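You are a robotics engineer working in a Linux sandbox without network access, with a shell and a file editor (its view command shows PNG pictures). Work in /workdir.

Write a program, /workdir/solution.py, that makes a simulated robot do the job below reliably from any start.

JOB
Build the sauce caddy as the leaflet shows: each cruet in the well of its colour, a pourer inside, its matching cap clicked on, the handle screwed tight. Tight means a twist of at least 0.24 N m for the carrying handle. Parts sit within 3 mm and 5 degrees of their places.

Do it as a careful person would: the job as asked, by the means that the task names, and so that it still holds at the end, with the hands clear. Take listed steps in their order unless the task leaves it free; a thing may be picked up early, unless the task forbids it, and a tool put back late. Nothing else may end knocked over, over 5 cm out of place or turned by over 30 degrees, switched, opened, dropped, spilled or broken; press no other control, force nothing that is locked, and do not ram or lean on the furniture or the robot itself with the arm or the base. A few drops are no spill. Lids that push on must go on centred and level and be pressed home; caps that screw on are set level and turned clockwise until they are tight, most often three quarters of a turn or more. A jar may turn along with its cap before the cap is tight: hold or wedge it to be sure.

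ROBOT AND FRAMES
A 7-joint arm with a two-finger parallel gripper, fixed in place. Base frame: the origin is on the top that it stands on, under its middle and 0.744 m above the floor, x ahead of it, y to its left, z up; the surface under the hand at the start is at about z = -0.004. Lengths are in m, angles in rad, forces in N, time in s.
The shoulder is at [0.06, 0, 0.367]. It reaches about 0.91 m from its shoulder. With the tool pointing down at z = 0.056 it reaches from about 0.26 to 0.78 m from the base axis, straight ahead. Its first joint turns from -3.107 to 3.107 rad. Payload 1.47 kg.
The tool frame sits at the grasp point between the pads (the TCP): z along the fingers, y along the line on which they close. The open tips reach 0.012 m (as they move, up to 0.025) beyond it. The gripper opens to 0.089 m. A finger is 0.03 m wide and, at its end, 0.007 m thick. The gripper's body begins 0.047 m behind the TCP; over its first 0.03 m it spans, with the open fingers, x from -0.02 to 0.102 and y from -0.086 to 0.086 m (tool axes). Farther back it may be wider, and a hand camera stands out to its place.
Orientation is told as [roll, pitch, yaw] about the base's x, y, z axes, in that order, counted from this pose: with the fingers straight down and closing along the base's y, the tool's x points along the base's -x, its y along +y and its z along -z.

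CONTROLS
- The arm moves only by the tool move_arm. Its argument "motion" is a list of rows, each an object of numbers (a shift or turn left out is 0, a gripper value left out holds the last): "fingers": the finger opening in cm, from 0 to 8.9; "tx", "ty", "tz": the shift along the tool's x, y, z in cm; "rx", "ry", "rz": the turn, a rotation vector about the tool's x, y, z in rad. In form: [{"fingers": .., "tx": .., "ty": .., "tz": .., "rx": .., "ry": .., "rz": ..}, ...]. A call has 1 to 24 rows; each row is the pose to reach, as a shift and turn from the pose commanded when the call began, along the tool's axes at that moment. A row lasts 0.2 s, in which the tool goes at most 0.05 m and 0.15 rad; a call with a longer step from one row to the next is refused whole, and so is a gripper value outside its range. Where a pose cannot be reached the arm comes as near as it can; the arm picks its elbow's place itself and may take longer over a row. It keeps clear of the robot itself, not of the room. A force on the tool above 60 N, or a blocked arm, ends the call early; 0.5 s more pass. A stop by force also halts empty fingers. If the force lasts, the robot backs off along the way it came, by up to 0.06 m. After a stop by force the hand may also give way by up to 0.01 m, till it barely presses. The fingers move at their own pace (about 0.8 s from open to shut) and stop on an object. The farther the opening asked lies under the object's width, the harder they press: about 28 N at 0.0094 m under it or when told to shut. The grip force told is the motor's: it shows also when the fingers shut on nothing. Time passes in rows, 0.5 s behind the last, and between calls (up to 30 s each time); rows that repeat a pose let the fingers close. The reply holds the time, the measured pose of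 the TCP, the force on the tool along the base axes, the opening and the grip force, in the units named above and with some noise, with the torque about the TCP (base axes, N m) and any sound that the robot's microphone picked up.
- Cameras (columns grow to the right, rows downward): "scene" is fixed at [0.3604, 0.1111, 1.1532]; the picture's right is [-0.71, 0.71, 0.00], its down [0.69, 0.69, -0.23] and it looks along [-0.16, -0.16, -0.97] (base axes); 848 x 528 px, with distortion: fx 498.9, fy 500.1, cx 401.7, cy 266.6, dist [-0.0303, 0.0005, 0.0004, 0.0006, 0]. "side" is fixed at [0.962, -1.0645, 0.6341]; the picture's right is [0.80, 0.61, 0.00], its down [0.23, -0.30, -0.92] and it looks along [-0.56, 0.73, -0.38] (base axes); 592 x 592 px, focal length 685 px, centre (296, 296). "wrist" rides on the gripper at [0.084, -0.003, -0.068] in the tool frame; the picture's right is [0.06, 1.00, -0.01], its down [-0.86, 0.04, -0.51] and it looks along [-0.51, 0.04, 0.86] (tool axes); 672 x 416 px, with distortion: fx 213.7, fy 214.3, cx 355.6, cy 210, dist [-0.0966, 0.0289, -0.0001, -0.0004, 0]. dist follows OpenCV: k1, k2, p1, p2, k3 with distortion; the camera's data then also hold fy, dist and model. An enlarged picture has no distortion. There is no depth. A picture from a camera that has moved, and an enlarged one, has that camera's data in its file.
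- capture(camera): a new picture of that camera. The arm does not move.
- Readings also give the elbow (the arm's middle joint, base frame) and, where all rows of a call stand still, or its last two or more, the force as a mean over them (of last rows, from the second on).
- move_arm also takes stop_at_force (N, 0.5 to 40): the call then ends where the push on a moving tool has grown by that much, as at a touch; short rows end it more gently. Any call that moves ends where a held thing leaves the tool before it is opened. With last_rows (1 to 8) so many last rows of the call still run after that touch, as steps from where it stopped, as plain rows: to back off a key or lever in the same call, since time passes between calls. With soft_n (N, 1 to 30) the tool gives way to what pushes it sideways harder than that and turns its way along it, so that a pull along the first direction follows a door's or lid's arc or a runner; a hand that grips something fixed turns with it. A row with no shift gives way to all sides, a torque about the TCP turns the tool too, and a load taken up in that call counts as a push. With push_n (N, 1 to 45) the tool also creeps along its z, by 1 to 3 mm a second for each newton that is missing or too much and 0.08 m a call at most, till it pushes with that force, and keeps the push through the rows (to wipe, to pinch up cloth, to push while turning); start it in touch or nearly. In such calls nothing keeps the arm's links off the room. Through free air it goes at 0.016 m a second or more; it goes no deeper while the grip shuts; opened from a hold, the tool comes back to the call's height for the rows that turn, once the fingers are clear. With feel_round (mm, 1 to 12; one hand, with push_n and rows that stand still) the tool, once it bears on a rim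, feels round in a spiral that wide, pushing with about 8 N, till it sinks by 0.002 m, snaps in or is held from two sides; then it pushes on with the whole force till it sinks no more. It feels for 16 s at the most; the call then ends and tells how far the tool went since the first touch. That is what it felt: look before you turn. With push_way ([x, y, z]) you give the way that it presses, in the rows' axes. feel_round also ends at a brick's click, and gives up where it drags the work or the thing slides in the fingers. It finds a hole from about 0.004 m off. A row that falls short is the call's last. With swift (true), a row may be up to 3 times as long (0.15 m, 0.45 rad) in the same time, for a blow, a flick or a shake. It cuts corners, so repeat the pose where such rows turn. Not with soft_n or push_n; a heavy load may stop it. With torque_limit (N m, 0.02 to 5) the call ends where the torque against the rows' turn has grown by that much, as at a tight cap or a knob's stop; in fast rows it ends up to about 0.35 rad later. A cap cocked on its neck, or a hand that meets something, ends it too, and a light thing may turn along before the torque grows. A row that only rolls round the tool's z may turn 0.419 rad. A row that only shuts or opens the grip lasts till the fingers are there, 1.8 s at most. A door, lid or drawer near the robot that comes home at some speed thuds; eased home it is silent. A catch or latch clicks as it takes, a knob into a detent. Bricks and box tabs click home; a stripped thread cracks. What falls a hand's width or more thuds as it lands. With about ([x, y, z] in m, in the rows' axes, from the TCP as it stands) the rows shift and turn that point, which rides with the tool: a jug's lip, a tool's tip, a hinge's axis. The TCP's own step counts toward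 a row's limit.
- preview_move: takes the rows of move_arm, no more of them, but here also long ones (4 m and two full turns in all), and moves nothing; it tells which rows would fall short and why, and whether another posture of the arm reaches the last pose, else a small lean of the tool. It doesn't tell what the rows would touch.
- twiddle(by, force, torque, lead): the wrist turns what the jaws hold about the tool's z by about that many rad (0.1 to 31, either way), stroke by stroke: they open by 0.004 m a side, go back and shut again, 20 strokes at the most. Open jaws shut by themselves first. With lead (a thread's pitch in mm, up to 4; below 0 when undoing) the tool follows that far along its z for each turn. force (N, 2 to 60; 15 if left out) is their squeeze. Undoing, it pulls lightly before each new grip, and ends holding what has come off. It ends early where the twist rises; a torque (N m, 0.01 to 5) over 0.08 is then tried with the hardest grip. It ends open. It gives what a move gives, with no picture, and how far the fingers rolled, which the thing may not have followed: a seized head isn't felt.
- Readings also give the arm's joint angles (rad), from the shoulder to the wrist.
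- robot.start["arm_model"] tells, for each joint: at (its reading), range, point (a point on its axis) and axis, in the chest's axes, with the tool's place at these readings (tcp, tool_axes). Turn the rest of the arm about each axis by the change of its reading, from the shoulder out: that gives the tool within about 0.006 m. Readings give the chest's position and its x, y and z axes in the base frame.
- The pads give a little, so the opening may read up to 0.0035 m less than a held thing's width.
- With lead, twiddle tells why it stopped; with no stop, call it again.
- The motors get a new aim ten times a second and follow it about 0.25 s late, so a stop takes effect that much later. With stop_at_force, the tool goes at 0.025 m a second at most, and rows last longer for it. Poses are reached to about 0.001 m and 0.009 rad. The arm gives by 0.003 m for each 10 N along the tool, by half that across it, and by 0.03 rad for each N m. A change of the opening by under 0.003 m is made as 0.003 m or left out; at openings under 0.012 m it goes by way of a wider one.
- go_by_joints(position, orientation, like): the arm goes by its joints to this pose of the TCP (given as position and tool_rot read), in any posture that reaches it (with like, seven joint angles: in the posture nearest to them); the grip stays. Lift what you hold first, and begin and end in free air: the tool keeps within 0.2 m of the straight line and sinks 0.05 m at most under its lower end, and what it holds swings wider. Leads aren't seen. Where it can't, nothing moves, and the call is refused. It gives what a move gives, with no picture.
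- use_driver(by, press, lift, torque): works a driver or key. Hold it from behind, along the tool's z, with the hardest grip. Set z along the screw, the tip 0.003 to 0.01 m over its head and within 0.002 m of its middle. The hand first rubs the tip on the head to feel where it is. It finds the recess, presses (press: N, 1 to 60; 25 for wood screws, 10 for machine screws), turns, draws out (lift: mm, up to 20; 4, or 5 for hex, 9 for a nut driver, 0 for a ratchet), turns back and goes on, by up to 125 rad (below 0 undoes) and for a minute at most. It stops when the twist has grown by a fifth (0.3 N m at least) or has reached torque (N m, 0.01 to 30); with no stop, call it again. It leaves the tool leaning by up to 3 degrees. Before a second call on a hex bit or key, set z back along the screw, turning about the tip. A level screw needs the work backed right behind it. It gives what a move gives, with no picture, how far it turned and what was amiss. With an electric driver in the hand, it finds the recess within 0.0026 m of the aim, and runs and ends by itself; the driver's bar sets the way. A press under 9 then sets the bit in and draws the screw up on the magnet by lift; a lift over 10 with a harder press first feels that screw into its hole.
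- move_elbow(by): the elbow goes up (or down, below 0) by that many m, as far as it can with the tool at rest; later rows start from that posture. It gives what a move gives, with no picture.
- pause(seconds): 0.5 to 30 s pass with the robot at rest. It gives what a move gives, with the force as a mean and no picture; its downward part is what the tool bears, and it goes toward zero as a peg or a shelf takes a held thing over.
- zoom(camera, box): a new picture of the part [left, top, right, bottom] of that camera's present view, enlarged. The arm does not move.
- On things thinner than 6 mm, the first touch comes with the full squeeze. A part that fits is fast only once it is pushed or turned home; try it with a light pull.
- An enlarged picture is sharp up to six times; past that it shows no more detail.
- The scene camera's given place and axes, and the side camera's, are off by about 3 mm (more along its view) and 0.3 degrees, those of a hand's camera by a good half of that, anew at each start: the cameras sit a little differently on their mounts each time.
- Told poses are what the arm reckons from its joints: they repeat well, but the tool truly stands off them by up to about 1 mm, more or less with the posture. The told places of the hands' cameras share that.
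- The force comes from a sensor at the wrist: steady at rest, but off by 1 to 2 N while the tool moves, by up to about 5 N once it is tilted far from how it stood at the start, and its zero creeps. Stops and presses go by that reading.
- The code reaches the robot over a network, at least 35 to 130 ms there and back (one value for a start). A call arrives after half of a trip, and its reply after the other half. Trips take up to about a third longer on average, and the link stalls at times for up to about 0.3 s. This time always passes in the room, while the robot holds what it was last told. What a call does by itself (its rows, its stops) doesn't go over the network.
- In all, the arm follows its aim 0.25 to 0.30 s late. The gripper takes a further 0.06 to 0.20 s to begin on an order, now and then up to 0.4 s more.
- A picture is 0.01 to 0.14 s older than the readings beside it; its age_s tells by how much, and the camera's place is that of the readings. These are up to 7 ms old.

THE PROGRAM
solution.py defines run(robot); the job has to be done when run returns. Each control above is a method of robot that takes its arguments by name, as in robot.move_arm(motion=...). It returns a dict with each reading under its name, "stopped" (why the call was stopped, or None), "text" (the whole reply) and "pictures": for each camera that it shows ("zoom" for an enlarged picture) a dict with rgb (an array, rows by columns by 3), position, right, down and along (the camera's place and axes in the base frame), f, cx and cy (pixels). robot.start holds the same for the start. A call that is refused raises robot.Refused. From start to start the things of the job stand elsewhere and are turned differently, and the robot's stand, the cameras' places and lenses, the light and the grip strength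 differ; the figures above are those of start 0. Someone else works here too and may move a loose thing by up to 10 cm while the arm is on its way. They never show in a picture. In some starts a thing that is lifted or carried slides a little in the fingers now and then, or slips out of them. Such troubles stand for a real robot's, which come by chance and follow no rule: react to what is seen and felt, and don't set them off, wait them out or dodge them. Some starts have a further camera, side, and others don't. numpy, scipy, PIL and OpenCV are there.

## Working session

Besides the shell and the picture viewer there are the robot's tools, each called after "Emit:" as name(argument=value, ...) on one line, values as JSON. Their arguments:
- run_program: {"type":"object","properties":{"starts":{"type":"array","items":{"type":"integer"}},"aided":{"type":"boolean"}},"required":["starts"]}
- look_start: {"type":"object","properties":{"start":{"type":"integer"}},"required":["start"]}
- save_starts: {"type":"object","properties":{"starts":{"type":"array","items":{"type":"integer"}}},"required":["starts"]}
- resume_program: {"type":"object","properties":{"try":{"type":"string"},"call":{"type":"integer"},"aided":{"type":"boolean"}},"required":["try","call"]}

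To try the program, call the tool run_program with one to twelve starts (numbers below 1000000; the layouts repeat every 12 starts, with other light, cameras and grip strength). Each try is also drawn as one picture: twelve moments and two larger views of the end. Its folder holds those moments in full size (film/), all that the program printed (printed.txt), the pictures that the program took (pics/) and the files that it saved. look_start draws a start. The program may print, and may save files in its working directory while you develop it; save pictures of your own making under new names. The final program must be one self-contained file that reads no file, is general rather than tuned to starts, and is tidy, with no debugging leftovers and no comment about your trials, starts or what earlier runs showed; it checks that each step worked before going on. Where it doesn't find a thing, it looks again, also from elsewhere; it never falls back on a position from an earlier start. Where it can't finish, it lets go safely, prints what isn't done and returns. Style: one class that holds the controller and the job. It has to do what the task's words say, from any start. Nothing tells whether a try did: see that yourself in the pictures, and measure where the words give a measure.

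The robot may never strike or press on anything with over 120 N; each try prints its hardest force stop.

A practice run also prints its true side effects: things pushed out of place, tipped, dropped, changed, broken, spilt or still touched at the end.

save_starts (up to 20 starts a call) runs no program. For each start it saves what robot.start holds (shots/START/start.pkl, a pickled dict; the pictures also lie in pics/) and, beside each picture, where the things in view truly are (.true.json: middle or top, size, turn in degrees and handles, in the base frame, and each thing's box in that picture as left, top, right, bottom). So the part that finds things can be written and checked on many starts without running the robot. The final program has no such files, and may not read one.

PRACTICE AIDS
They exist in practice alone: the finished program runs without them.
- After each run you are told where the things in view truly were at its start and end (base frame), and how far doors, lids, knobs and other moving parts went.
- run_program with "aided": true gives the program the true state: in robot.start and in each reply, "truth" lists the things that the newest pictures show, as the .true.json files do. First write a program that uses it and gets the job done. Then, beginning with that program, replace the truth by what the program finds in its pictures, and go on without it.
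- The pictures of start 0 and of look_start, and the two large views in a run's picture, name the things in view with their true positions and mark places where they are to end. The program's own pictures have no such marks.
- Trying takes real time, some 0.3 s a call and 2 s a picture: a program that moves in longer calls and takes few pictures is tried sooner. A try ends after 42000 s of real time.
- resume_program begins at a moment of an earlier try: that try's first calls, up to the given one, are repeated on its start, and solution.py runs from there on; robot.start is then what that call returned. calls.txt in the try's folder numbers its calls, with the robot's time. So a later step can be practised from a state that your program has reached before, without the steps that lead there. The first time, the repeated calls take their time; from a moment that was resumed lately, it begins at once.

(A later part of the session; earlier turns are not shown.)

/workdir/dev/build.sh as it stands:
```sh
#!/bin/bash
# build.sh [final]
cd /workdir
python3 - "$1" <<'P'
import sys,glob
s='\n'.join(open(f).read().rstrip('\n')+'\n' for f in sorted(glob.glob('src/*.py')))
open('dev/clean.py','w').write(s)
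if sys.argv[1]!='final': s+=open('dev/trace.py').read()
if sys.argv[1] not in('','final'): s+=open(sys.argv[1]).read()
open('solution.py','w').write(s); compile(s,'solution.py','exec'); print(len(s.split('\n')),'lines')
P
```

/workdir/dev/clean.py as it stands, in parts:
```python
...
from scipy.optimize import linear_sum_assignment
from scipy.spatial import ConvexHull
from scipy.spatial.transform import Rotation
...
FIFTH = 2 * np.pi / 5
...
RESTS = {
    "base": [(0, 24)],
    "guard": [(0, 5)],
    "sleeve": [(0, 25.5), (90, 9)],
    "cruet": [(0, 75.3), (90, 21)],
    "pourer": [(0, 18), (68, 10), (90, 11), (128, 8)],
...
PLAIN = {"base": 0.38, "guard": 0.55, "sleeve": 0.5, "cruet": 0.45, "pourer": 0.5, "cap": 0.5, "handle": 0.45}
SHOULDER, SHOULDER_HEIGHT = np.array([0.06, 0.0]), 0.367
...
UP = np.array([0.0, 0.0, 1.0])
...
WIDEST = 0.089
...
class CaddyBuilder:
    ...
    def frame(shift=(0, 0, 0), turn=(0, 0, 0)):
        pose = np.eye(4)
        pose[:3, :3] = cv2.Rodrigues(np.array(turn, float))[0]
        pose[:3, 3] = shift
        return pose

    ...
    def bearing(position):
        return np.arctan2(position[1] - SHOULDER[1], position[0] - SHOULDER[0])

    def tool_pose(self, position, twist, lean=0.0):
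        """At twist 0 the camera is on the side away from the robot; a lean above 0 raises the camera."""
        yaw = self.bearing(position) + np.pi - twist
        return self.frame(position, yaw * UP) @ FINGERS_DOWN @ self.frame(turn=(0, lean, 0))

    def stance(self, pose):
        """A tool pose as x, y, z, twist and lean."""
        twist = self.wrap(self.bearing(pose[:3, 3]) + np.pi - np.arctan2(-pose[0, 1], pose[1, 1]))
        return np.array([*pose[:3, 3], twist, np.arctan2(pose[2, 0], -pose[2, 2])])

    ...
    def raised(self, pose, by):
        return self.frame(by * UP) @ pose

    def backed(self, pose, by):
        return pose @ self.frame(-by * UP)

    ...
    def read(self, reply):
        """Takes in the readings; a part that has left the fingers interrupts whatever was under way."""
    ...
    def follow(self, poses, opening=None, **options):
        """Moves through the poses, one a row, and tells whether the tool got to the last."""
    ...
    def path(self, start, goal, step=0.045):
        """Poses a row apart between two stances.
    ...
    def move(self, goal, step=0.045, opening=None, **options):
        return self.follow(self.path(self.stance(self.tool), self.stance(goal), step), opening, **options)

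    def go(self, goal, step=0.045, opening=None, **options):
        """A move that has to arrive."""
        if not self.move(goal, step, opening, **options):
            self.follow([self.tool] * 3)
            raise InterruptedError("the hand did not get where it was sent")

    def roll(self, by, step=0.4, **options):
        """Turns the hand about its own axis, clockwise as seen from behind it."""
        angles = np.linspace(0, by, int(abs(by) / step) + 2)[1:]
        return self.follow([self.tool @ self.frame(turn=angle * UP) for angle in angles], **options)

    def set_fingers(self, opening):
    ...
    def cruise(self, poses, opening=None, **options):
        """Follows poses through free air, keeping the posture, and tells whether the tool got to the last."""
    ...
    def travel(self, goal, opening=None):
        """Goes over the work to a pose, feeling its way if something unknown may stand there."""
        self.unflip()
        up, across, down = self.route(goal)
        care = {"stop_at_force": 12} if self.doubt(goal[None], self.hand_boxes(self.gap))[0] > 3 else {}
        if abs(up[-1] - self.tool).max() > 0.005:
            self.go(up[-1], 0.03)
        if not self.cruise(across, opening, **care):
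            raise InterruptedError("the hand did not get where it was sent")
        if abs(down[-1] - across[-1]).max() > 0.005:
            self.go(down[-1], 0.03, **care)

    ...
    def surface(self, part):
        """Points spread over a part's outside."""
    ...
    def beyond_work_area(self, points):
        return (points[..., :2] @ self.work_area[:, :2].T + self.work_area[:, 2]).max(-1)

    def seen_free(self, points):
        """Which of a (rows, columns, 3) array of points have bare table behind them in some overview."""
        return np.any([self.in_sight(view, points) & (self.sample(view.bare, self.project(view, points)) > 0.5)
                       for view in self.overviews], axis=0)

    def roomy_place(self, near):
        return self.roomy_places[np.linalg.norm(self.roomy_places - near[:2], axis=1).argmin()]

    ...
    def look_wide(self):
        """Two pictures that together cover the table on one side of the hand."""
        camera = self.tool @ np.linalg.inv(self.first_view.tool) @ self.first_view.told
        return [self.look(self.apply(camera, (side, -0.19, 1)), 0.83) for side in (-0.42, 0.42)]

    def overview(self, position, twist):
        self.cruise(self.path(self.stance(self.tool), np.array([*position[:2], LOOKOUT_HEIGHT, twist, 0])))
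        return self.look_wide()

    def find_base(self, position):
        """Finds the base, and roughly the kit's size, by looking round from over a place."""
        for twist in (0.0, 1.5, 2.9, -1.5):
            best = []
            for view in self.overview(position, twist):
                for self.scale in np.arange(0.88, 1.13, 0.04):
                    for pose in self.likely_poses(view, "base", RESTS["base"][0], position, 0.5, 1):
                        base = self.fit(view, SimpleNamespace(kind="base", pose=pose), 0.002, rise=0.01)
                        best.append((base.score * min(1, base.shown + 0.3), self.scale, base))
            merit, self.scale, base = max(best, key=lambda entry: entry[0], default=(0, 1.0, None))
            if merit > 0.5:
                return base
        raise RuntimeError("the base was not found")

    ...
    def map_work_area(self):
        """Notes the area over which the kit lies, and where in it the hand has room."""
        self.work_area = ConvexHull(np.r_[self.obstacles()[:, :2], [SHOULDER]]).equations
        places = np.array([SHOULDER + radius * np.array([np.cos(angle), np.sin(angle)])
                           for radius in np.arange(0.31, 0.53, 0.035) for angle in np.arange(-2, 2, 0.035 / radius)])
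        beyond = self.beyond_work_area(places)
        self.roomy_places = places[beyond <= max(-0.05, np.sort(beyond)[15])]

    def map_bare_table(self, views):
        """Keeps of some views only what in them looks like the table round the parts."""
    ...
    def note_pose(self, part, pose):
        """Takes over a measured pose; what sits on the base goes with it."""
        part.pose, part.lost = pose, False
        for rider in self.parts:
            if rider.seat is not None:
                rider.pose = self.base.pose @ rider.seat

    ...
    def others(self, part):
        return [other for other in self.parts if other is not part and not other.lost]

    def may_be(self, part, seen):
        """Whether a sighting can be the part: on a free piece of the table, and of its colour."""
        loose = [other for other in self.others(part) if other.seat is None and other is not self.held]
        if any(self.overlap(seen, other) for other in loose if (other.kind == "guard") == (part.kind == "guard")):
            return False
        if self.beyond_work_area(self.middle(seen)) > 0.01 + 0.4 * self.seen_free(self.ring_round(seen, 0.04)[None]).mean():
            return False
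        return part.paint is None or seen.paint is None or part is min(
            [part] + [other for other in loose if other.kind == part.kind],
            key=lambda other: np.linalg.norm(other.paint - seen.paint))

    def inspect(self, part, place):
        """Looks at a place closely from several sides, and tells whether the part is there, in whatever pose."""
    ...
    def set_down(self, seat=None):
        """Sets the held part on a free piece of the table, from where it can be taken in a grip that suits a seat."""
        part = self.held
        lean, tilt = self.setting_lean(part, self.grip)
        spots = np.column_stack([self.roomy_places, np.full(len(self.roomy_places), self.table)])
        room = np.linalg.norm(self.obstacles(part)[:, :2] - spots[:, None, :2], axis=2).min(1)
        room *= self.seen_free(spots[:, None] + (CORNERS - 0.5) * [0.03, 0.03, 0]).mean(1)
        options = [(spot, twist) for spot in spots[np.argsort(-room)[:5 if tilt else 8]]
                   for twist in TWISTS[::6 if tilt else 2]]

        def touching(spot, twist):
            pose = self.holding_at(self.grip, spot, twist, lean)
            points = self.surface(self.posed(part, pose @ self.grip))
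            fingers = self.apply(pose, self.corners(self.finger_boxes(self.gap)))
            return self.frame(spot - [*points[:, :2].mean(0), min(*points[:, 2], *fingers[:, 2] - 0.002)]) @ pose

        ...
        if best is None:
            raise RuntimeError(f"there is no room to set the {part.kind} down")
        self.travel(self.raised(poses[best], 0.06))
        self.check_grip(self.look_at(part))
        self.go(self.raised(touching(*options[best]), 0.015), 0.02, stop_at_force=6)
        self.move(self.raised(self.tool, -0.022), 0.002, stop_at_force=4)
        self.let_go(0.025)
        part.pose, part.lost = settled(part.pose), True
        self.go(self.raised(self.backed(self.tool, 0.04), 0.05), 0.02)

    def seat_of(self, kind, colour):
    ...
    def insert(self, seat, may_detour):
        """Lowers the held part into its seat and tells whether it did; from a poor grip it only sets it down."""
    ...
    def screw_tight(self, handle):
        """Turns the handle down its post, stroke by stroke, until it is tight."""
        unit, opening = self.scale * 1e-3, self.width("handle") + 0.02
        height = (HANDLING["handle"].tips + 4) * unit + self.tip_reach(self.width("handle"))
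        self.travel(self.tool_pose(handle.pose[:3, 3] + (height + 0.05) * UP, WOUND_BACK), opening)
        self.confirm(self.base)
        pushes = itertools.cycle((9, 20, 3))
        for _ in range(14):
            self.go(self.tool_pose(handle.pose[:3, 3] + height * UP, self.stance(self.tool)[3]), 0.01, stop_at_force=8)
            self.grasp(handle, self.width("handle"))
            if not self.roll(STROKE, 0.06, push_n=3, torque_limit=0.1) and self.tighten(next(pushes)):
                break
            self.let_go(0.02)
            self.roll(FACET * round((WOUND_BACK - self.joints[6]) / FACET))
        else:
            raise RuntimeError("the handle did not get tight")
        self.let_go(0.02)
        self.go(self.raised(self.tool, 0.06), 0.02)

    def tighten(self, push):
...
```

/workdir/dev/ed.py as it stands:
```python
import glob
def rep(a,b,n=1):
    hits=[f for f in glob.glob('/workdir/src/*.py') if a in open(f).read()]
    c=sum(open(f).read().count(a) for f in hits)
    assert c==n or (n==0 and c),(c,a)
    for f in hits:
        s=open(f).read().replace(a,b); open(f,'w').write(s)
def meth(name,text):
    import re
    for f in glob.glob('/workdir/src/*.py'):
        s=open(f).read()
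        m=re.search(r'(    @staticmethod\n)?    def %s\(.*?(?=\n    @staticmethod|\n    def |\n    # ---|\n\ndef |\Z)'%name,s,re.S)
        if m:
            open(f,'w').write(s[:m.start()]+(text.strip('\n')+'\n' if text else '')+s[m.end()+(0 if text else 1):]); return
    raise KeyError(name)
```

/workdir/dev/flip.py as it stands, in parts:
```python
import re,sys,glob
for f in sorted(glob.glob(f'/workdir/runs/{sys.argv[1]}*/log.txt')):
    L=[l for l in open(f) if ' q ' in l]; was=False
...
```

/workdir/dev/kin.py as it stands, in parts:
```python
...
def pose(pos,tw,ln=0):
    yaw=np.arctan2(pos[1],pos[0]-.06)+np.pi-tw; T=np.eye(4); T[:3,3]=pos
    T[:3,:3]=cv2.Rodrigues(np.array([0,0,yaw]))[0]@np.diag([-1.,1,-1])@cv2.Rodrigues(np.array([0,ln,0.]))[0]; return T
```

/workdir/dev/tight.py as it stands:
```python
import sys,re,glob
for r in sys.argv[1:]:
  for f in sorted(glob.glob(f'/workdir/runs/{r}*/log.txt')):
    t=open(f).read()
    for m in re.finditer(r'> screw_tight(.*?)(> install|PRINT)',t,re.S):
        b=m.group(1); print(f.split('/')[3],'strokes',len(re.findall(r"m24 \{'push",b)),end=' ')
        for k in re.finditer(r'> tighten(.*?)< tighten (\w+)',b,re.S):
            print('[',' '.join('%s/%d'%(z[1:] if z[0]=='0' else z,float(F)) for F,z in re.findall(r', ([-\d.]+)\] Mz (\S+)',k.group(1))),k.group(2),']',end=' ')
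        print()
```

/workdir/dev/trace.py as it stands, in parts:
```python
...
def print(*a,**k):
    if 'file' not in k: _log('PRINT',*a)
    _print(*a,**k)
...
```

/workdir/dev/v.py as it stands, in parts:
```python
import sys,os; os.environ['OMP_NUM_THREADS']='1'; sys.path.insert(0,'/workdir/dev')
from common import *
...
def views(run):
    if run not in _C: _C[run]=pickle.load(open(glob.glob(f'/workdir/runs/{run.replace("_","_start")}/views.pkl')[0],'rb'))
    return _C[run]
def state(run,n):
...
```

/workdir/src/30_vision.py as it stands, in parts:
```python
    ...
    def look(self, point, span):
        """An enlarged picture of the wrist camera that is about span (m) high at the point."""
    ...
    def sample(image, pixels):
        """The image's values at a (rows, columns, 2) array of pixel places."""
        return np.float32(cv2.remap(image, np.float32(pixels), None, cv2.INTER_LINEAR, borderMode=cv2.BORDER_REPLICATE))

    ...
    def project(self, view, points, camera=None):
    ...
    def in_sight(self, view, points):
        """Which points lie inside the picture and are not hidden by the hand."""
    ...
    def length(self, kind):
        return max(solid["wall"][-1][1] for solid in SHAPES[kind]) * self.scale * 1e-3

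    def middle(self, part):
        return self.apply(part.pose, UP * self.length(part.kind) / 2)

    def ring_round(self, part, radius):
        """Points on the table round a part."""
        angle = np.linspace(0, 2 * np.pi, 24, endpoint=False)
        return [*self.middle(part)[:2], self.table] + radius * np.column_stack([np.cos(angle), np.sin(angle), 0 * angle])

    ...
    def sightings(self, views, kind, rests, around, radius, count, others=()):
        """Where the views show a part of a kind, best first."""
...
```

View /tmp/v.png

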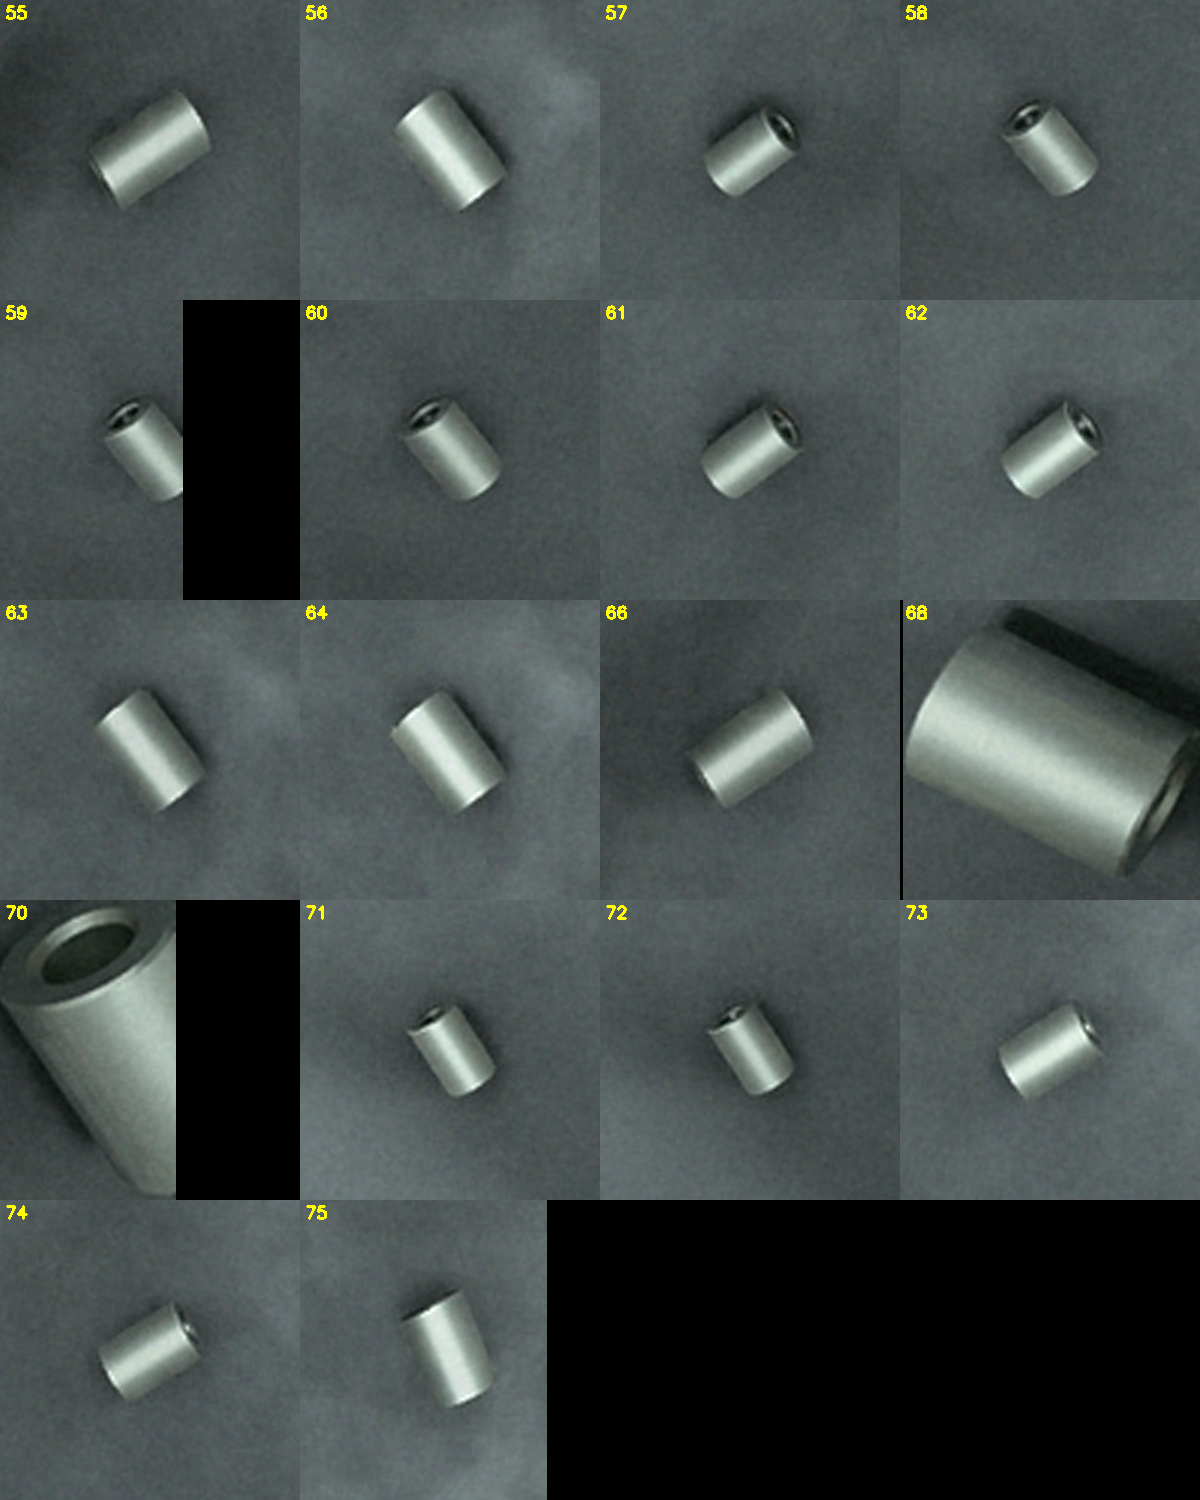

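```bash
cd /workdir && cat > /tmp/e2.py <<'E'
import sys; sys.path.insert(0,'/workdir/dev')
from ed import *
rep('''        if self.beyond_work_area(self.middle(seen)) > 0.01 + 0.4 * self.seen_free(self.ring_round(seen, 0.04)[None]).mean():
            return False
''','')
meth('seen_free','''
    def seen_free(self, points, newest=0):
        """Which of a (rows, columns, 3) array of points have bare table behind them in some overview."""
        return np.any([self.in_sight(view, points) & (self.sample(view.bare, self.project(view, points)) > 0.5)
                       for view in self.overviews[-newest:]], axis=0)
''')
meth('search','''
    def odd_spots(self, part, newest):
        """Places where the newest overviews show something of about a part's size that isn't a known part."""
        cell, ticks = 0.004, np.arange(-0.8, 0.8, 0.004)
        grid = np.dstack(np.broadcast_arrays(*np.meshgrid(ticks[ticks > -0.2], ticks), self.table + 0.008))
        covered = sum(self.in_sight(view, grid) for view in self.overviews[-newest:]) > 1
        apart = cKDTree(np.vstack([self.surface(other) for other in self.others(part)])[:, :2]).query(grid[..., :2])[0]
        odd = covered & ~self.seen_free(grid, newest) & (apart > 0.015)
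        labels, count = ndimage.label(ndimage.binary_opening(odd, iterations=2))
        patches = (grid[labels == label + 1] for label in range(count))
        return [patch.mean(0) for patch in patches if np.ptp(patch, axis=0).max() < self.length(part.kind) + 10 * cell]

    def promising_spots(self, part, hints, newest, around, nearby):
        """The places that are worth a close look for a lost part, best first."""
        rated = [(self.middle(hint), np.average([hint.score, 0.35], weights=[len(hint.weights), 40]) - PLAIN[part.kind])
                 for hint in hints] + [(spot, 0.0) for spot in self.odd_spots(part, newest)]
        merits = [merit - 0.15 * nearby * np.linalg.norm(spot - around) - max(self.beyond_work_area(spot), 0)
                  for spot, merit in rated]
        return [rated[k][0] for k in np.argsort(merits)[::-1] if merits[k] > -0.17]

    def search(self, part, nearby=True):
        """Looks for a lost part, first round its last place and then all over the table."""
        around, places = np.r_[self.middle(part)[:2], self.table + 0.02], self.roomy_places
        bearings, radii = self.bearing(places.T), np.linalg.norm(places - SHOULDER, axis=1)
        outposts = places[[(bearings + radii).argmax(), (radii - bearings).argmax(), radii.argmax()]]
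        stations = [(self.roomy_place(around), 0.2), (self.roomy_place(around), 0.45)] * nearby + [
            (place, 0.9) for place in sorted(outposts, key=lambda place: np.linalg.norm(place - self.tool[:2, 3]))]
        inspected = []
        for place, radius in stations:
            views = []
            for twist in np.array([2.4, 0.8, -0.8, -2.4]) * (1 if self.stance(self.tool)[3] > 0 else -1):
                self.travel(self.tool_pose([*place, min(0.2 + radius / 5, 0.33)], twist), None if self.held else WIDEST)
                views += [self.look(around, 0.3)] if radius < 0.3 else self.look_wide()
            self.map_bare_table(views)
            hints = self.sightings(views, part.kind, RESTS[part.kind], around, radius, 6, self.others(part))
            hints, newest, tries = [hint for hint in hints if self.may_be(part, hint)], len(views), len(inspected) + 3
            views.clear()
            if part is self.base and hints and hints[0].score > PLAIN["base"]:
                misfits = [np.linalg.norm(np.roll(hints[0].paint, -k, axis=0) - part.paint) for k in range(5)]
                self.note_pose(part, hints[0].pose @ self.frame(turn=np.argmin(misfits) * FIFTH * UP))
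                return
            for spot in [] if part is self.base else self.promising_spots(part, hints, newest, around, nearby):
                if len(inspected) < tries and all(np.linalg.norm((spot - other)[:2]) > 0.025 for other in inspected):
                    inspected.append(spot)
                    if self.inspect(part, spot):
                        return
        raise RuntimeError(f"the {part.kind} was not found")
''')
rep('from scipy.spatial import ConvexHull','from scipy.spatial import ConvexHull, cKDTree')
rep('''        self.go(self.raised(self.backed(self.tool, 0.04), 0.05), 0.02)
''','''        self.go(self.raised(self.tool, 0.06), 0.02)
''')
rep('[:5 if tilt else 8]','[:6 if tilt else 12]')
rep('''        """A move that has to arrive."""
        if not self.move(goal, step, opening, **options):
            self.follow([self.tool] * 3)
            raise InterruptedError("the hand did not get where it was sent")
''','''        """A move that has to arrive."""
        if not self.move(goal, step, opening, **options):
            self.follow([self.tool] * 3)
            self.blocked()

    def blocked(self):
        """Interrupts the work, and counts heavily against taking the same way again."""
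        self.tried += self.tried[-1:] * 5
        raise InterruptedError("the hand did not get where it was sent")
''')
rep('''        if not self.cruise(across, opening, **care):
            raise InterruptedError("the hand did not get where it was sent")
''','''        if not self.cruise(across, opening, **care):
            self.blocked()
''')
E
python3 /tmp/e2.py && dev/build.sh && cat > /tmp/s2.py <<'E'
import sys,time; sys.path.insert(0,'/workdir/dev')
from v import *
import re
# replay odd_spots on all wide search rounds of the drop tests
for run in sys.argv[1:]:
    D=f'/workdir/runs/{run.replace("_","_start")}'
    V=views(run); log=open(D+'/log.txt').read()
    # survey views
    m=re.search(r'#(\d+) +> find_parts',log); c0=int(m.group(1)); c1=int(re.search(r'#(\d+) +sightings',log).group(1))
    ns=[n for n,d in enumerate(V) if c0<d['call']<=c1]
    b,_=state(run,ns[-1]+1); b.overviews=[]
    for p in b.parts: p.lost=False
    b.map_bare_table([state(run,n)[1] for n in ns]); b.map_work_area()
    for m in re.finditer(r'#(\d+) +> search (\w+)/(\w+)@(\[.*?\])(.*?)(?=> pick|FAILED|RECOVERED)',log,re.S):
        body=m.group(5); found=re.findall(r'> inspect \S+ \S+ \S+ .*?(\[[-\d., e]+\])\n',body)
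        print(run,m.group(1),m.group(2),'last inspected',found[-1:] ,'OK' if '< inspect True' in body else 'not found')
        for s in re.finditer(r'#(\d+)  sightings',body):
            c=int(s.group(1)); last=max(n for n,d in enumerate(V) if d['call']<=c)
            k=8 if np.allclose(V[last]['tool'],V[last-1]['tool']) else 4
            b2,_=state(run,last); b2.overviews=list(b.overviews); b2.table_tints=b.table_tints; b2.work_area=b.work_area
            for p in b2.parts: p.lost=False
            part=min((p for p in b2.parts if p.kind==m.group(2)),key=lambda p:np.linalg.norm(p.pose[:3,3]*1e3-eval(m.group(4))))
            b2.map_bare_table([state(run,n)[1] for n in range(last-k+1,last+1)]); t=time.time()
            print('   ',c,k,[(np.round(x[:2]*1e3).astype(int).tolist(),round(float(b.beyond_work_area(x)),2)) for x in b2.odd_spots(part,k)],'%.1fs'%(time.time()-t))
E
python3 /tmp/s2.py 018_128 018_121 018_125 018_130
```

```text
1528 lines
018_128 69 cap last inspected ['[0.1757, -0.4687, 0.0046]'] OK
    80 4 [([175, -469], -0.18), ([264, -364], -0.21), ([208, -328], -0.2), ([312, -324], -0.16), ([292, -264], -0.19), ([77, -150], -0.04)] 0.6s
018_128 155 pourer last inspected ['[0.1322, -0.5029, 0.0032]'] OK
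    169 4 [([130, -729], 0.08), ([265, -698], 0.06), ([264, -364], -0.21), ([208, -328], -0.2)] 0.6s
018_128 200 sleeve last inspected ['[0.3834, -0.5691, -0.002]'] not found
    213 4 [([312, -324], -0.16), ([292, -264], -0.19), ([132, -88], -0.09), ([195, -55], -0.07)] 0.6s
    229 8 [([208, -328], -0.2), ([292, -264], -0.19), ([40, -214], -0.02), ([197, -55], -0.07)] 1.2s
    263 8 [([292, -264], -0.19), ([44, -226], -0.02)] 1.2s
    301 8 [([132, -723], 0.07), ([265, -697], 0.05), ([264, -364], -0.21), ([208, -328], -0.2), ([312, -324], -0.16), ([292, -264], -0.19), ([76, -156], -0.04), ([40, -123], -0.0)] 1.2s
    350 8 [([329, -785], 0.15), ([389, -759], 0.13), ([129, -729], 0.07), ([266, -698], 0.06), ([264, -364], -0.21), ([208, -328], -0.2), ([312, -324], -0.16), ([476, -259], -0.01), ([292, -264], -0.19)] 1.2s
018_128 369 cruet last inspected ['[0.3791, -0.0327, 0.0093]'] OK
    385 4 [([264, -364], -0.21), ([208, -328], -0.2), ([312, -324], -0.16), ([292, -264], -0.19), ([396, -21], -0.04), ([36, 8], 0.03)] 0.6s
018_128 415 cap last inspected ['[0.1444, -0.5551, 0.0046]'] OK
    428 4 [([131, -725], 0.07), ([266, -698], 0.06), ([144, -555], -0.1), ([196, -516], -0.13), ([264, -364], -0.21), ([208, -328], -0.2), ([312, -324], -0.16)] 0.6s
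018_128 502 pourer last inspected ['[0.4625, -0.2358, 0.0014]'] OK
    514 4 [([264, -364], -0.21), ([312, -324], -0.16), ([292, -264], -0.19)] 0.6s
018_121 73 cap last inspected ['[0.1681, 0.4518, 0.0094]'] OK
    86 4 [([229, 394], -0.05), ([174, 444], -0.03)] 0.6s
    102 8 [([348, 30], -0.22), ([300, 86], -0.22), ([339, 149], -0.15), ([230, 394], -0.04), ([172, 444], -0.04)] 1.2s
018_121 213 pourer last inspected ['[0.504, -0.0893, 0.0057]'] OK
    225 4 [([662, -255], 0.04), ([734, -189], 0.07), ([504, -92], -0.18), ([348, 30], -0.22), ([416, 58], -0.15), ([410, 130], -0.11)] 0.6s
018_121 342 sleeve last inspected ['[0.5266, -0.0955, 0.0018]'] OK
    355 4 [([665, -234], 0.03), ([712, -180], 0.05), ([348, 30], -0.22), ([416, 58], -0.15)] 0.6s
018_121 431 sleeve last inspected ['[0.4827, -0.1706, 0.0018]'] OK
    444 4 [([604, -370], 0.04), ([690, -242], 0.06), ([721, -197], 0.07), ([349, 29], -0.22), ([416, 58], -0.15)] 0.6s
018_121 523 cruet last inspected ['[0.1084, 0.3594, 0.0331]'] OK
    538 4 [([366, 246], -0.06), ([386, 352], 0.02), ([105, 355], -0.05), ([230, 372], -0.06), ([250, 396], -0.03), ([216, 396], -0.05)] 0.7s
018_121 569 cap last inspected ['[0.2053, 0.4151, 0.0099]'] OK
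    582 4 [([110, 198], -0.08)] 0.6s
018_121 612 pourer last inspected ['[0.3419, -0.1266, 0.0057]'] OK
    625 4 [([597, -368], 0.03), ([339, -127], -0.11), ([202, -93], -0.04), ([348, 30], -0.22)] 0.6s
018_125 60 cap last inspected ['[0.4156, -0.4327, 0.0065]'] OK
    75 4 [([488, -472], 0.07), ([414, -431], -0.01), ([312, -344], -0.13), ([248, -324], -0.2), ([348, -288], -0.11), ([244, -260], -0.21), ([306, -236], -0.17)] 0.6s
018_125 108 cap last inspected ['[-0.0097, -0.3806, 0.0065]'] OK
    120 4 [([248, -324], -0.2)] 0.6s
018_125 240 pourer last inspected ['[0.52, -0.0502, 0.0016]'] OK
    252 4 [([548, 14], 0.01)] 0.6s
    268 8 [([647, -296], 0.18), ([348, -288], -0.11), ([725, -264], 0.25), ([244, -260], -0.21), ([736, -240], 0.25), ([306, -236], -0.17), ([760, -100], 0.24), ([132, 65], 0.02), ([292, 256], 0.11)] 1.1s
    346 8 [([564, -328], 0.11), ([306, -236], -0.17), ([132, -60], -0.08), ([440, 120], -0.03)] 1.2s
    384 4 [([528, -56], 0.0), ([420, 14], -0.12), ([547, 19], 0.01), ([512, 232], 0.09)] 0.6s
018_125 454 sleeve last inspected ['[0.4943, 0.0346, -0.0007]'] OK
    470 4 [([378, -193], -0.11), ([436, 12], -0.1), ([320, 32], -0.1), ([364, 192], 0.03)] 0.6s
    487 8 [([348, -288], -0.11), ([535, -247], 0.06), ([306, -236], -0.17), ([377, -192], -0.11), ([560, -18], 0.02), ([190, 269], 0.17)] 1.2s
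    504 4 [([379, -195], -0.11), ([444, 30], -0.09), ([364, 192], 0.03)] 0.6s
    522 8 [([348, -288], -0.11), ([535, -247], 0.06), ([306, -236], -0.17), ([376, -190], -0.11), ([560, -18], 0.02), ([194, 269], 0.17)] 1.2s
    544 4 [([379, -195], -0.11), ([437, 32], -0.1), ([314, 35], -0.09), ([362, 192], 0.03)] 0.6s
    561 8 [([348, -288], -0.11), ([306, -236], -0.17), ([376, -190], -0.11), ([560, -18], 0.02), ([350, 189], 0.03), ([196, 269], 0.17)] 1.2s
    576 8 [([552, -335], 0.1), ([468, -292], 0.01), ([306, -236], -0.17), ([132, -64], -0.08), ([492, 38], -0.04)] 1.2s
018_125 686 cruet last inspected ['[0.4198, 0.1248, 0.0108]'] OK
    699 4 [([306, -236], -0.17), ([293, -13], -0.12), ([134, -7], -0.04), ([108, 0], -0.02), ([136, 58], 0.01), ([421, 124], -0.03), ([382, 244], 0.08), ([433, 261], 0.11)] 0.6s
018_125 804 cap last inspected ['[0.4007, 0.2526, 0.006]'] not found
    817 4 [([472, -290], 0.01), ([592, -4], 0.06), ([287, -14], -0.12), ([497, 242], 0.1)] 0.6s
    832 8 [([510, -326], 0.06), ([549, -313], 0.09), ([591, -291], 0.12), ([676, -281], 0.2), ([348, -288], -0.11), ([244, -260], -0.21), ([306, -236], -0.17), ([290, -13], -0.12), ([117, 1], -0.03), ([624, 145], 0.09)] 1.2s
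    847 4 [([468, -318], 0.01), ([472, -292], 0.01), ([467, -11], -0.07), ([287, -14], -0.12), ([556, 11], 0.02), ([499, 235], 0.09)] 0.6s
    863 8 [([508, -324], 0.05), ([549, -314], 0.09), ([591, -291], 0.12), ([679, -282], 0.21), ([348, -288], -0.11), ([244, -260], -0.21), ([306, -236], -0.17), ([290, -12], -0.12), ([119, 2], -0.03)] 1.2s
    878 4 [([472, -290], 0.01), ([592, -12], 0.06), ([288, -13], -0.12), ([498, 241], 0.1)] 0.6s
    893 8 [([550, -316], 0.09), ([348, -288], -0.11), ([678, -280], 0.21), ([244, -260], -0.21), ([306, -236], -0.17), ([290, -13], -0.12), ([117, 2], -0.03)] 1.2s
    909 4 [([472, -290], 0.01), ([467, -12], -0.07), ([288, -14], -0.12), ([559, 9], 0.02), ([500, 235], 0.09)] 0.7s
    925 8 [([550, -315], 0.09), ([589, -291], 0.12), ([676, -281], 0.2), ([348, -288], -0.11), ([244, -260], -0.21), ([306, -236], -0.17), ([290, -12], -0.12), ([118, 2], -0.03), ([640, 68], 0.1)] 1.3s
    940 4 [([472, -290], 0.01), ([466, -11], -0.07), ([288, -14], -0.12), ([581, 98], 0.04), ([499, 234], 0.09)] 0.6s
    955 8 [([550, -315], 0.09), ([591, -290], 0.12), ([679, -282], 0.21), ([348, -288], -0.11), ([244, -260], -0.21), ([306, -236], -0.17), ([290, -12], -0.12), ([119, 1], -0.03)] 1.2s
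    972 4 [([472, -290], 0.01), ([467, -10], -0.07), ([288, -14], -0.12), ([636, 138], 0.1), ([501, 241], 0.1)] 0.6s
    988 8 [([549, -316], 0.09), ([679, -282], 0.21), ([348, -288], -0.11), ([244, -260], -0.21), ([306, -236], -0.17), ([290, -13], -0.12), ([118, 2], -0.03)] 1.2s
    1003 4 [([472, -292], 0.01), ([467, -10], -0.07), ([287, -14], -0.12), ([557, 3], 0.02), ([501, 235], 0.09)] 0.6s
    1018 8 [([550, -316], 0.09), ([676, -281], 0.2), ([348, -288], -0.11), ([244, -260], -0.21), ([306, -236], -0.17), ([290, -13], -0.12), ([117, 3], -0.02), ([618, 156], 0.09)] 1.2s
018_130 71 cap last inspected ['[0.458, -0.0671, 0.0105]'] OK
    85 4 [([356, -176], -0.1), ([292, -168], -0.16), ([280, -104], -0.17), ([384, 324], 0.03)] 0.6s
018_130 159 pourer last inspected ['[0.2, -0.2803, 0.0073]'] OK
    177 4 [([286, -554], 0.09), ([484, -360], 0.04), ([192, -272], -0.12), ([482, -221], 0.03), ([356, -176], -0.1), ([292, -168], -0.16), ([280, -104], -0.17)] 0.6s
018_130 206 sleeve last inspected ['[0.233, -0.3142, 0.004]'] OK
    220 4 [([303, -558], 0.09), ([-64, -384], 0.16), ([356, -176], -0.1), ([292, -168], -0.16), ([280, -104], -0.17)] 0.6s
018_130 293 cruet last inspected ['[0.2427, -0.3602, 0.0152]'] OK
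    304 4 [([171, -644], 0.19), ([261, -635], 0.17), ([393, -577], 0.1), ([302, -574], 0.1), ([134, -565], 0.12), ([73, -432], 0.04), ([244, -363], -0.1), ([60, -196], 0.0)] 0.7s
018_130 367 cap last inspected ['[0.0742, -0.4322, 0.011]'] OK
    378 4 [([258, -631], 0.17), ([301, -574], 0.1), ([135, -565], 0.12), ([372, -568], 0.09), ([-188, -542], 0.33), ([73, -432], 0.04), ([156, -308], -0.07)] 0.7s
018_130 409 cap last inspected ['[0.2956, 0.1213, 0.0105]'] OK
    423 4 [([356, -176], -0.1), ([292, -168], -0.16), ([280, -104], -0.17), ([130, -43], -0.07), ([136, 0], -0.06), ([119, 79], -0.0), ([295, 124], -0.09), ([136, 150], 0.03)] 0.7s
018_130 496 pourer last inspected ['[0.2528, -0.2891, 0.0062]'] OK
    510 4 [([257, -290], -0.17), ([356, -176], -0.1), ([292, -168], -0.16), ([280, -104], -0.17)] 0.7s
018_130 586 pourer last inspected ['[0.349, 0.1171, 0.0091]'] OK
    601 4 [([280, -104], -0.17), ([348, 117], -0.11), ([412, 170], -0.04), ([263, 363], 0.13)] 0.7s
```

```bash
cd /workdir && cat > /tmp/s3.py <<'E'
import sys,time; sys.path.insert(0,'/workdir/dev')
from v import *
import re
for run in sys.argv[1:]:
    D=f'/workdir/runs/{run.replace("_","_start")}'
    V=views(run); log=open(D+'/log.txt').read()
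    m=re.search(r'#(\d+) +> find_parts',log); c0=int(m.group(1)); c1=int(re.search(r'#(\d+) +sightings',log).group(1))
    ns=[n for n,d in enumerate(V) if c0<d['call']<=c1]
    b,_=state(run,ns[-1]+1); b.overviews=[]
    for p in b.parts: p.lost=False
    b.map_bare_table([state(run,n)[1] for n in ns]); b.map_work_area()
    for m in re.finditer(r'#(\d+) +> search (\w+)/(\w+)@(\[.*?\])(.*?)(?=> pick|FAILED|RECOVERED)',log,re.S):
        body=m.group(5); found=re.findall(r'> inspect \S+ \S+ \S+ .*?(\[[-\d., e]+\])\n',body)
        if '< inspect True' in body: T=np.array(eval(found[-1]))[:2]
        elif run=='018_128': T=np.array([.446,-.01])
        else: continue
        print(run,m.group(1),m.group(2),T,end=': ')
        for s in list(re.finditer(r'#(\d+)  sightings',body))[:2]:
            c=int(s.group(1)); last=max(n for n,d in enumerate(V) if d['call']<=c)
            k=8 if np.allclose(V[last]['tool'],V[last-1]['tool']) else 4
            b2,_=state(run,last); b2.overviews=list(b.overviews); b2.table_tints=b.table_tints; b2.work_area=b.work_area
            for p in b2.parts: p.lost=False; p.paint=None
            part=min((p for p in b2.parts if p.kind==m.group(2)),key=lambda p:np.linalg.norm(p.pose[:3,3]*1e3-eval(m.group(4)))); part.lost=True
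            vs=[state(run,n)[1] for n in range(last-k+1,last+1)]; around=np.r_[b2.middle(part)[:2],b2.table+.02]
            hints=b2.sightings(vs,part.kind,RESTS[part.kind],around,.2 if k==4 else .45,6,b2.others(part)); hints=[h for h in hints if b2.may_be(part,h)]
            b2.odd_spots=lambda *a:[]
            sp=b2.promising_spots(part,hints,k,around,True); u=[]
            for x in sp:
                if all(np.linalg.norm((x-y)[:2])>.025 for y in u): u.append(x)
            r=[i for i,x in enumerate(u) if np.linalg.norm(x[:2]-T)<.025]
            print('(dist %.2f) rank'%np.linalg.norm(T-around[:2]),r[:1],'of',len(u),end='; ')
            if r and r[0]<3: break
        print(flush=True)
E
(python3 /tmp/s3.py 018_128 018_121 > /tmp/a.txt 2>&1 &  python3 /tmp/s3.py 018_125 018_130 > /tmp/b.txt 2>&1; wait; cat /tmp/a.txt /tmp/b.txt)
```

```text
018_128 69 cap [ 0.176 -0.469]: (dist 0.06) rank [0] of 1; 
018_128 155 pourer [ 0.132 -0.503]: (dist 0.04) rank [0] of 1; 
018_128 200 sleeve [ 0.446 -0.01 ]: (dist 0.10) rank [0] of 2; 
018_128 369 cruet [ 0.379 -0.033]: (dist 0.13) rank [0] of 1; 
018_128 415 cap [ 0.144 -0.555]: (dist 0.05) rank [0] of 1; 
018_128 502 pourer [ 0.463 -0.236]: (dist 0.07) rank [0] of 1; 
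018_121 73 cap [0.168 0.452]: (dist 0.10) rank [0] of 1; 
018_121 213 pourer [ 0.504 -0.089]: (dist 0.01) rank [0] of 2; 
018_121 342 sleeve [ 0.527 -0.096]: (dist 0.07) rank [0] of 2; 
018_121 431 sleeve [ 0.483 -0.171]: (dist 0.00) rank [0] of 3; 
018_121 523 cruet [0.108 0.359]: (dist 0.06) rank [0] of 2; 
018_121 569 cap [0.205 0.415]: (dist 0.03) rank [0] of 1; 
018_121 612 pourer [ 0.342 -0.127]: (dist 0.09) rank [0] of 1; 
018_125 60 cap [ 0.416 -0.433]: (dist 0.06) rank [0] of 1; 
018_125 108 cap [-0.01  -0.381]: (dist 0.07) rank [0] of 1; 
018_125 240 pourer [ 0.52 -0.05]: (dist 0.07) rank [0] of 3; 
018_125 454 sleeve [0.494 0.035]: (dist 0.12) rank [0] of 1; 
018_125 686 cruet [0.42  0.125]: (dist 0.14) rank [0] of 1; 
018_130 71 cap [ 0.458 -0.067]: (dist 0.14) rank [0] of 1; 
018_130 159 pourer [ 0.2  -0.28]: (dist 0.00) rank [0] of 2; 
018_130 206 sleeve [ 0.233 -0.314]: (dist 0.02) rank [0] of 3; 
018_130 293 cruet [ 0.243 -0.36 ]: (dist 0.10) rank [0] of 1; 
018_130 367 cap [ 0.074 -0.432]: (dist 0.06) rank [0] of 3; 
018_130 409 cap [0.296 0.121]: (dist 0.14) rank [0] of 1; 
018_130 496 pourer [ 0.253 -0.289]: (dist 0.04) rank [0] of 1; 
018_130 586 pourer [0.349 0.117]: (dist 0.00) rank [0] of 1; 
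```

```bash
cd /workdir && cat > /tmp/e3.py <<'E'
import sys; sys.path.insert(0,'/workdir/dev')
from ed import *
meth('odd_spots','')
rep('def seen_free(self, points, newest=0):','def seen_free(self, points):')
rep('self.overviews[-newest:]','self.overviews')
meth('promising_spots','''
    def promising_spots(self, hints, around, nearby):
        """The places of the sightings that are worth a close look, best first."""
        spots = [self.middle(hint) for hint in hints]
        merits = [np.average([hint.score, 0.35], weights=[len(hint.weights), 40]) - PLAIN[hint.kind]
                  - 0.15 * nearby * np.linalg.norm(spot - around) - max(self.beyond_work_area(spot), 0)
                  for hint, spot in zip(hints, spots)]
        return [spots[k] for k in np.argsort(merits)[::-1] if merits[k] > -0.17]
''')
rep('''            hints, newest, tries = [hint for hint in hints if self.may_be(part, hint)], len(views), len(inspected) + 3
''','''            hints, tries = [hint for hint in hints if self.may_be(part, hint)], len(inspected) + 3
''')
rep('self.promising_spots(part, hints, newest, around, nearby)','self.promising_spots(hints, around, nearby)')
E
python3 /tmp/e3.py && dev/build.sh && python3 dev/tight.py 015 | cut -c1-400; df -h /workdir | tail -1; du -sh runs
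```

```text
1517 lines
015_start120 strokes 12 [ -0.07/4 -0.09/9 .09/13 .11/13 .16/10 .23/9 .25/9 .26/9 .25/9 .22/8 .12/14 .12/13 .12/10 .05/10 .08/11 .18/8 .06/14 .20/13 .27/13 .30/14 .37/11 .40/11 True ] 
015_start121 strokes 11 [ -0.06/6 -0.05/11 .10/10 .15/10 .20/11 .20/11 .26/10 .23/10 .25/9 .20/7 .17/12 .17/12 .15/11 .15/10 .07/10 .10/9 .00/10 .08/7 .00/13 .12/12 .16/13 .31/10 .34/10 .36/10 .42/10 .45/10 True ] 
015_start122 strokes 12 [ -0.15/7 -0.13/11 .18/11 .19/10 .13/9 .22/8 .12/14 .14/14 .17/13 .15/10 .12/11 .01/10 .12/10 .20/7 .12/13 .22/12 .26/13 .29/13 .31/12 .26/13 .37/13 .39/9 True ] 
015_start123 strokes 11 [ .03/5 .01/11 .16/11 .14/11 .14/11 .26/11 .32/11 .36/11 .41/11 .47/11 True ] 
015_start126 strokes 13 [ -0.10/5 -0.05/10 .14/10 .16/10 .18/10 .23/10 .23/9 .22/8 .15/11 .21/10 .17/11 .14/10 .15/8 .04/14 .05/13 -0.04/12 .00/11 False ] [ -0.12/5 -0.11/10 .02/15 .05/14 .06/16 .06/17 .06/17 .18/15 .05/17 .05/17 .04/17 .09/16 .03/17 .02/17 .02/17 .11/15 .01/17 .00/17 .01/16 .13/13 -0.02/15 -0.02/14 -0.01/9 .09/1 -0.01/4 -0.03/6 -0.05/4 .22/4 .11/10 .00/14 .02/17 .07/15 .09/20 .18
015_start127 strokes 12 [ -0.12/6 -0.11/11 .17/11 .20/11 .21/11 .34/11 .31/11 .40/11 .36/11 .34/11 .30/11 .33/8 .26/13 .30/12 .25/12 .24/12 .22/12 .20/10 .14/9 .17/10 .22/9 .31/9 .38/9 .42/7 True ] 
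015_start128 strokes 13 [ -0.10/6 .00/11 .11/11 .13/11 .13/11 .15/11 .17/8 .07/13 .13/13 .13/12 .10/12 .09/9 .03/9 .06/9 .05/9 False ] [ -0.11/5 -0.12/10 -0.08/15 .02/15 .02/18 .02/19 .03/19 .13/18 .03/19 .00/19 .01/18 .10/16 .00/18 -0.02/19 -0.01/18 -0.01/18 .08/17 -0.03/18 -0.03/18 -0.03/16 .12/12 -0.05/15 -0.06/14 -0.07/6 .04/5 -0.04/7 .05/4 .21/5 .04/11 .05/13 -0.05/15 .01/12 .17/9 -0.01/17 .0
015_start131 strokes 16 [ .05/7 .05/10 .06/10 .05/10 .06/11 .06/11 .06/9 .06/9 .05/9 .05/9 .05/9 False ] [ .01/5 .02/10 .02/14 .03/17 .03/22 .05/23 .06/22 .05/23 .09/24 .10/24 .09/24 .10/24 .12/25 .10/25 .11/26 .12/26 .15/26 .14/26 .12/24 .13/24 .13/24 .14/25 .14/25 .13/25 .17/26 .15/26 .16/26 .16/27 .17/26 .17/24 .17/24 .16/24 .17/24 False ] [ .02/5 .06/5 .05/5 .08/6 .07/5 .07/6 .07/6 .08/6 .07/6
/dev/vda        252G  4.2G   77G   6% /
2.6G	runs
```

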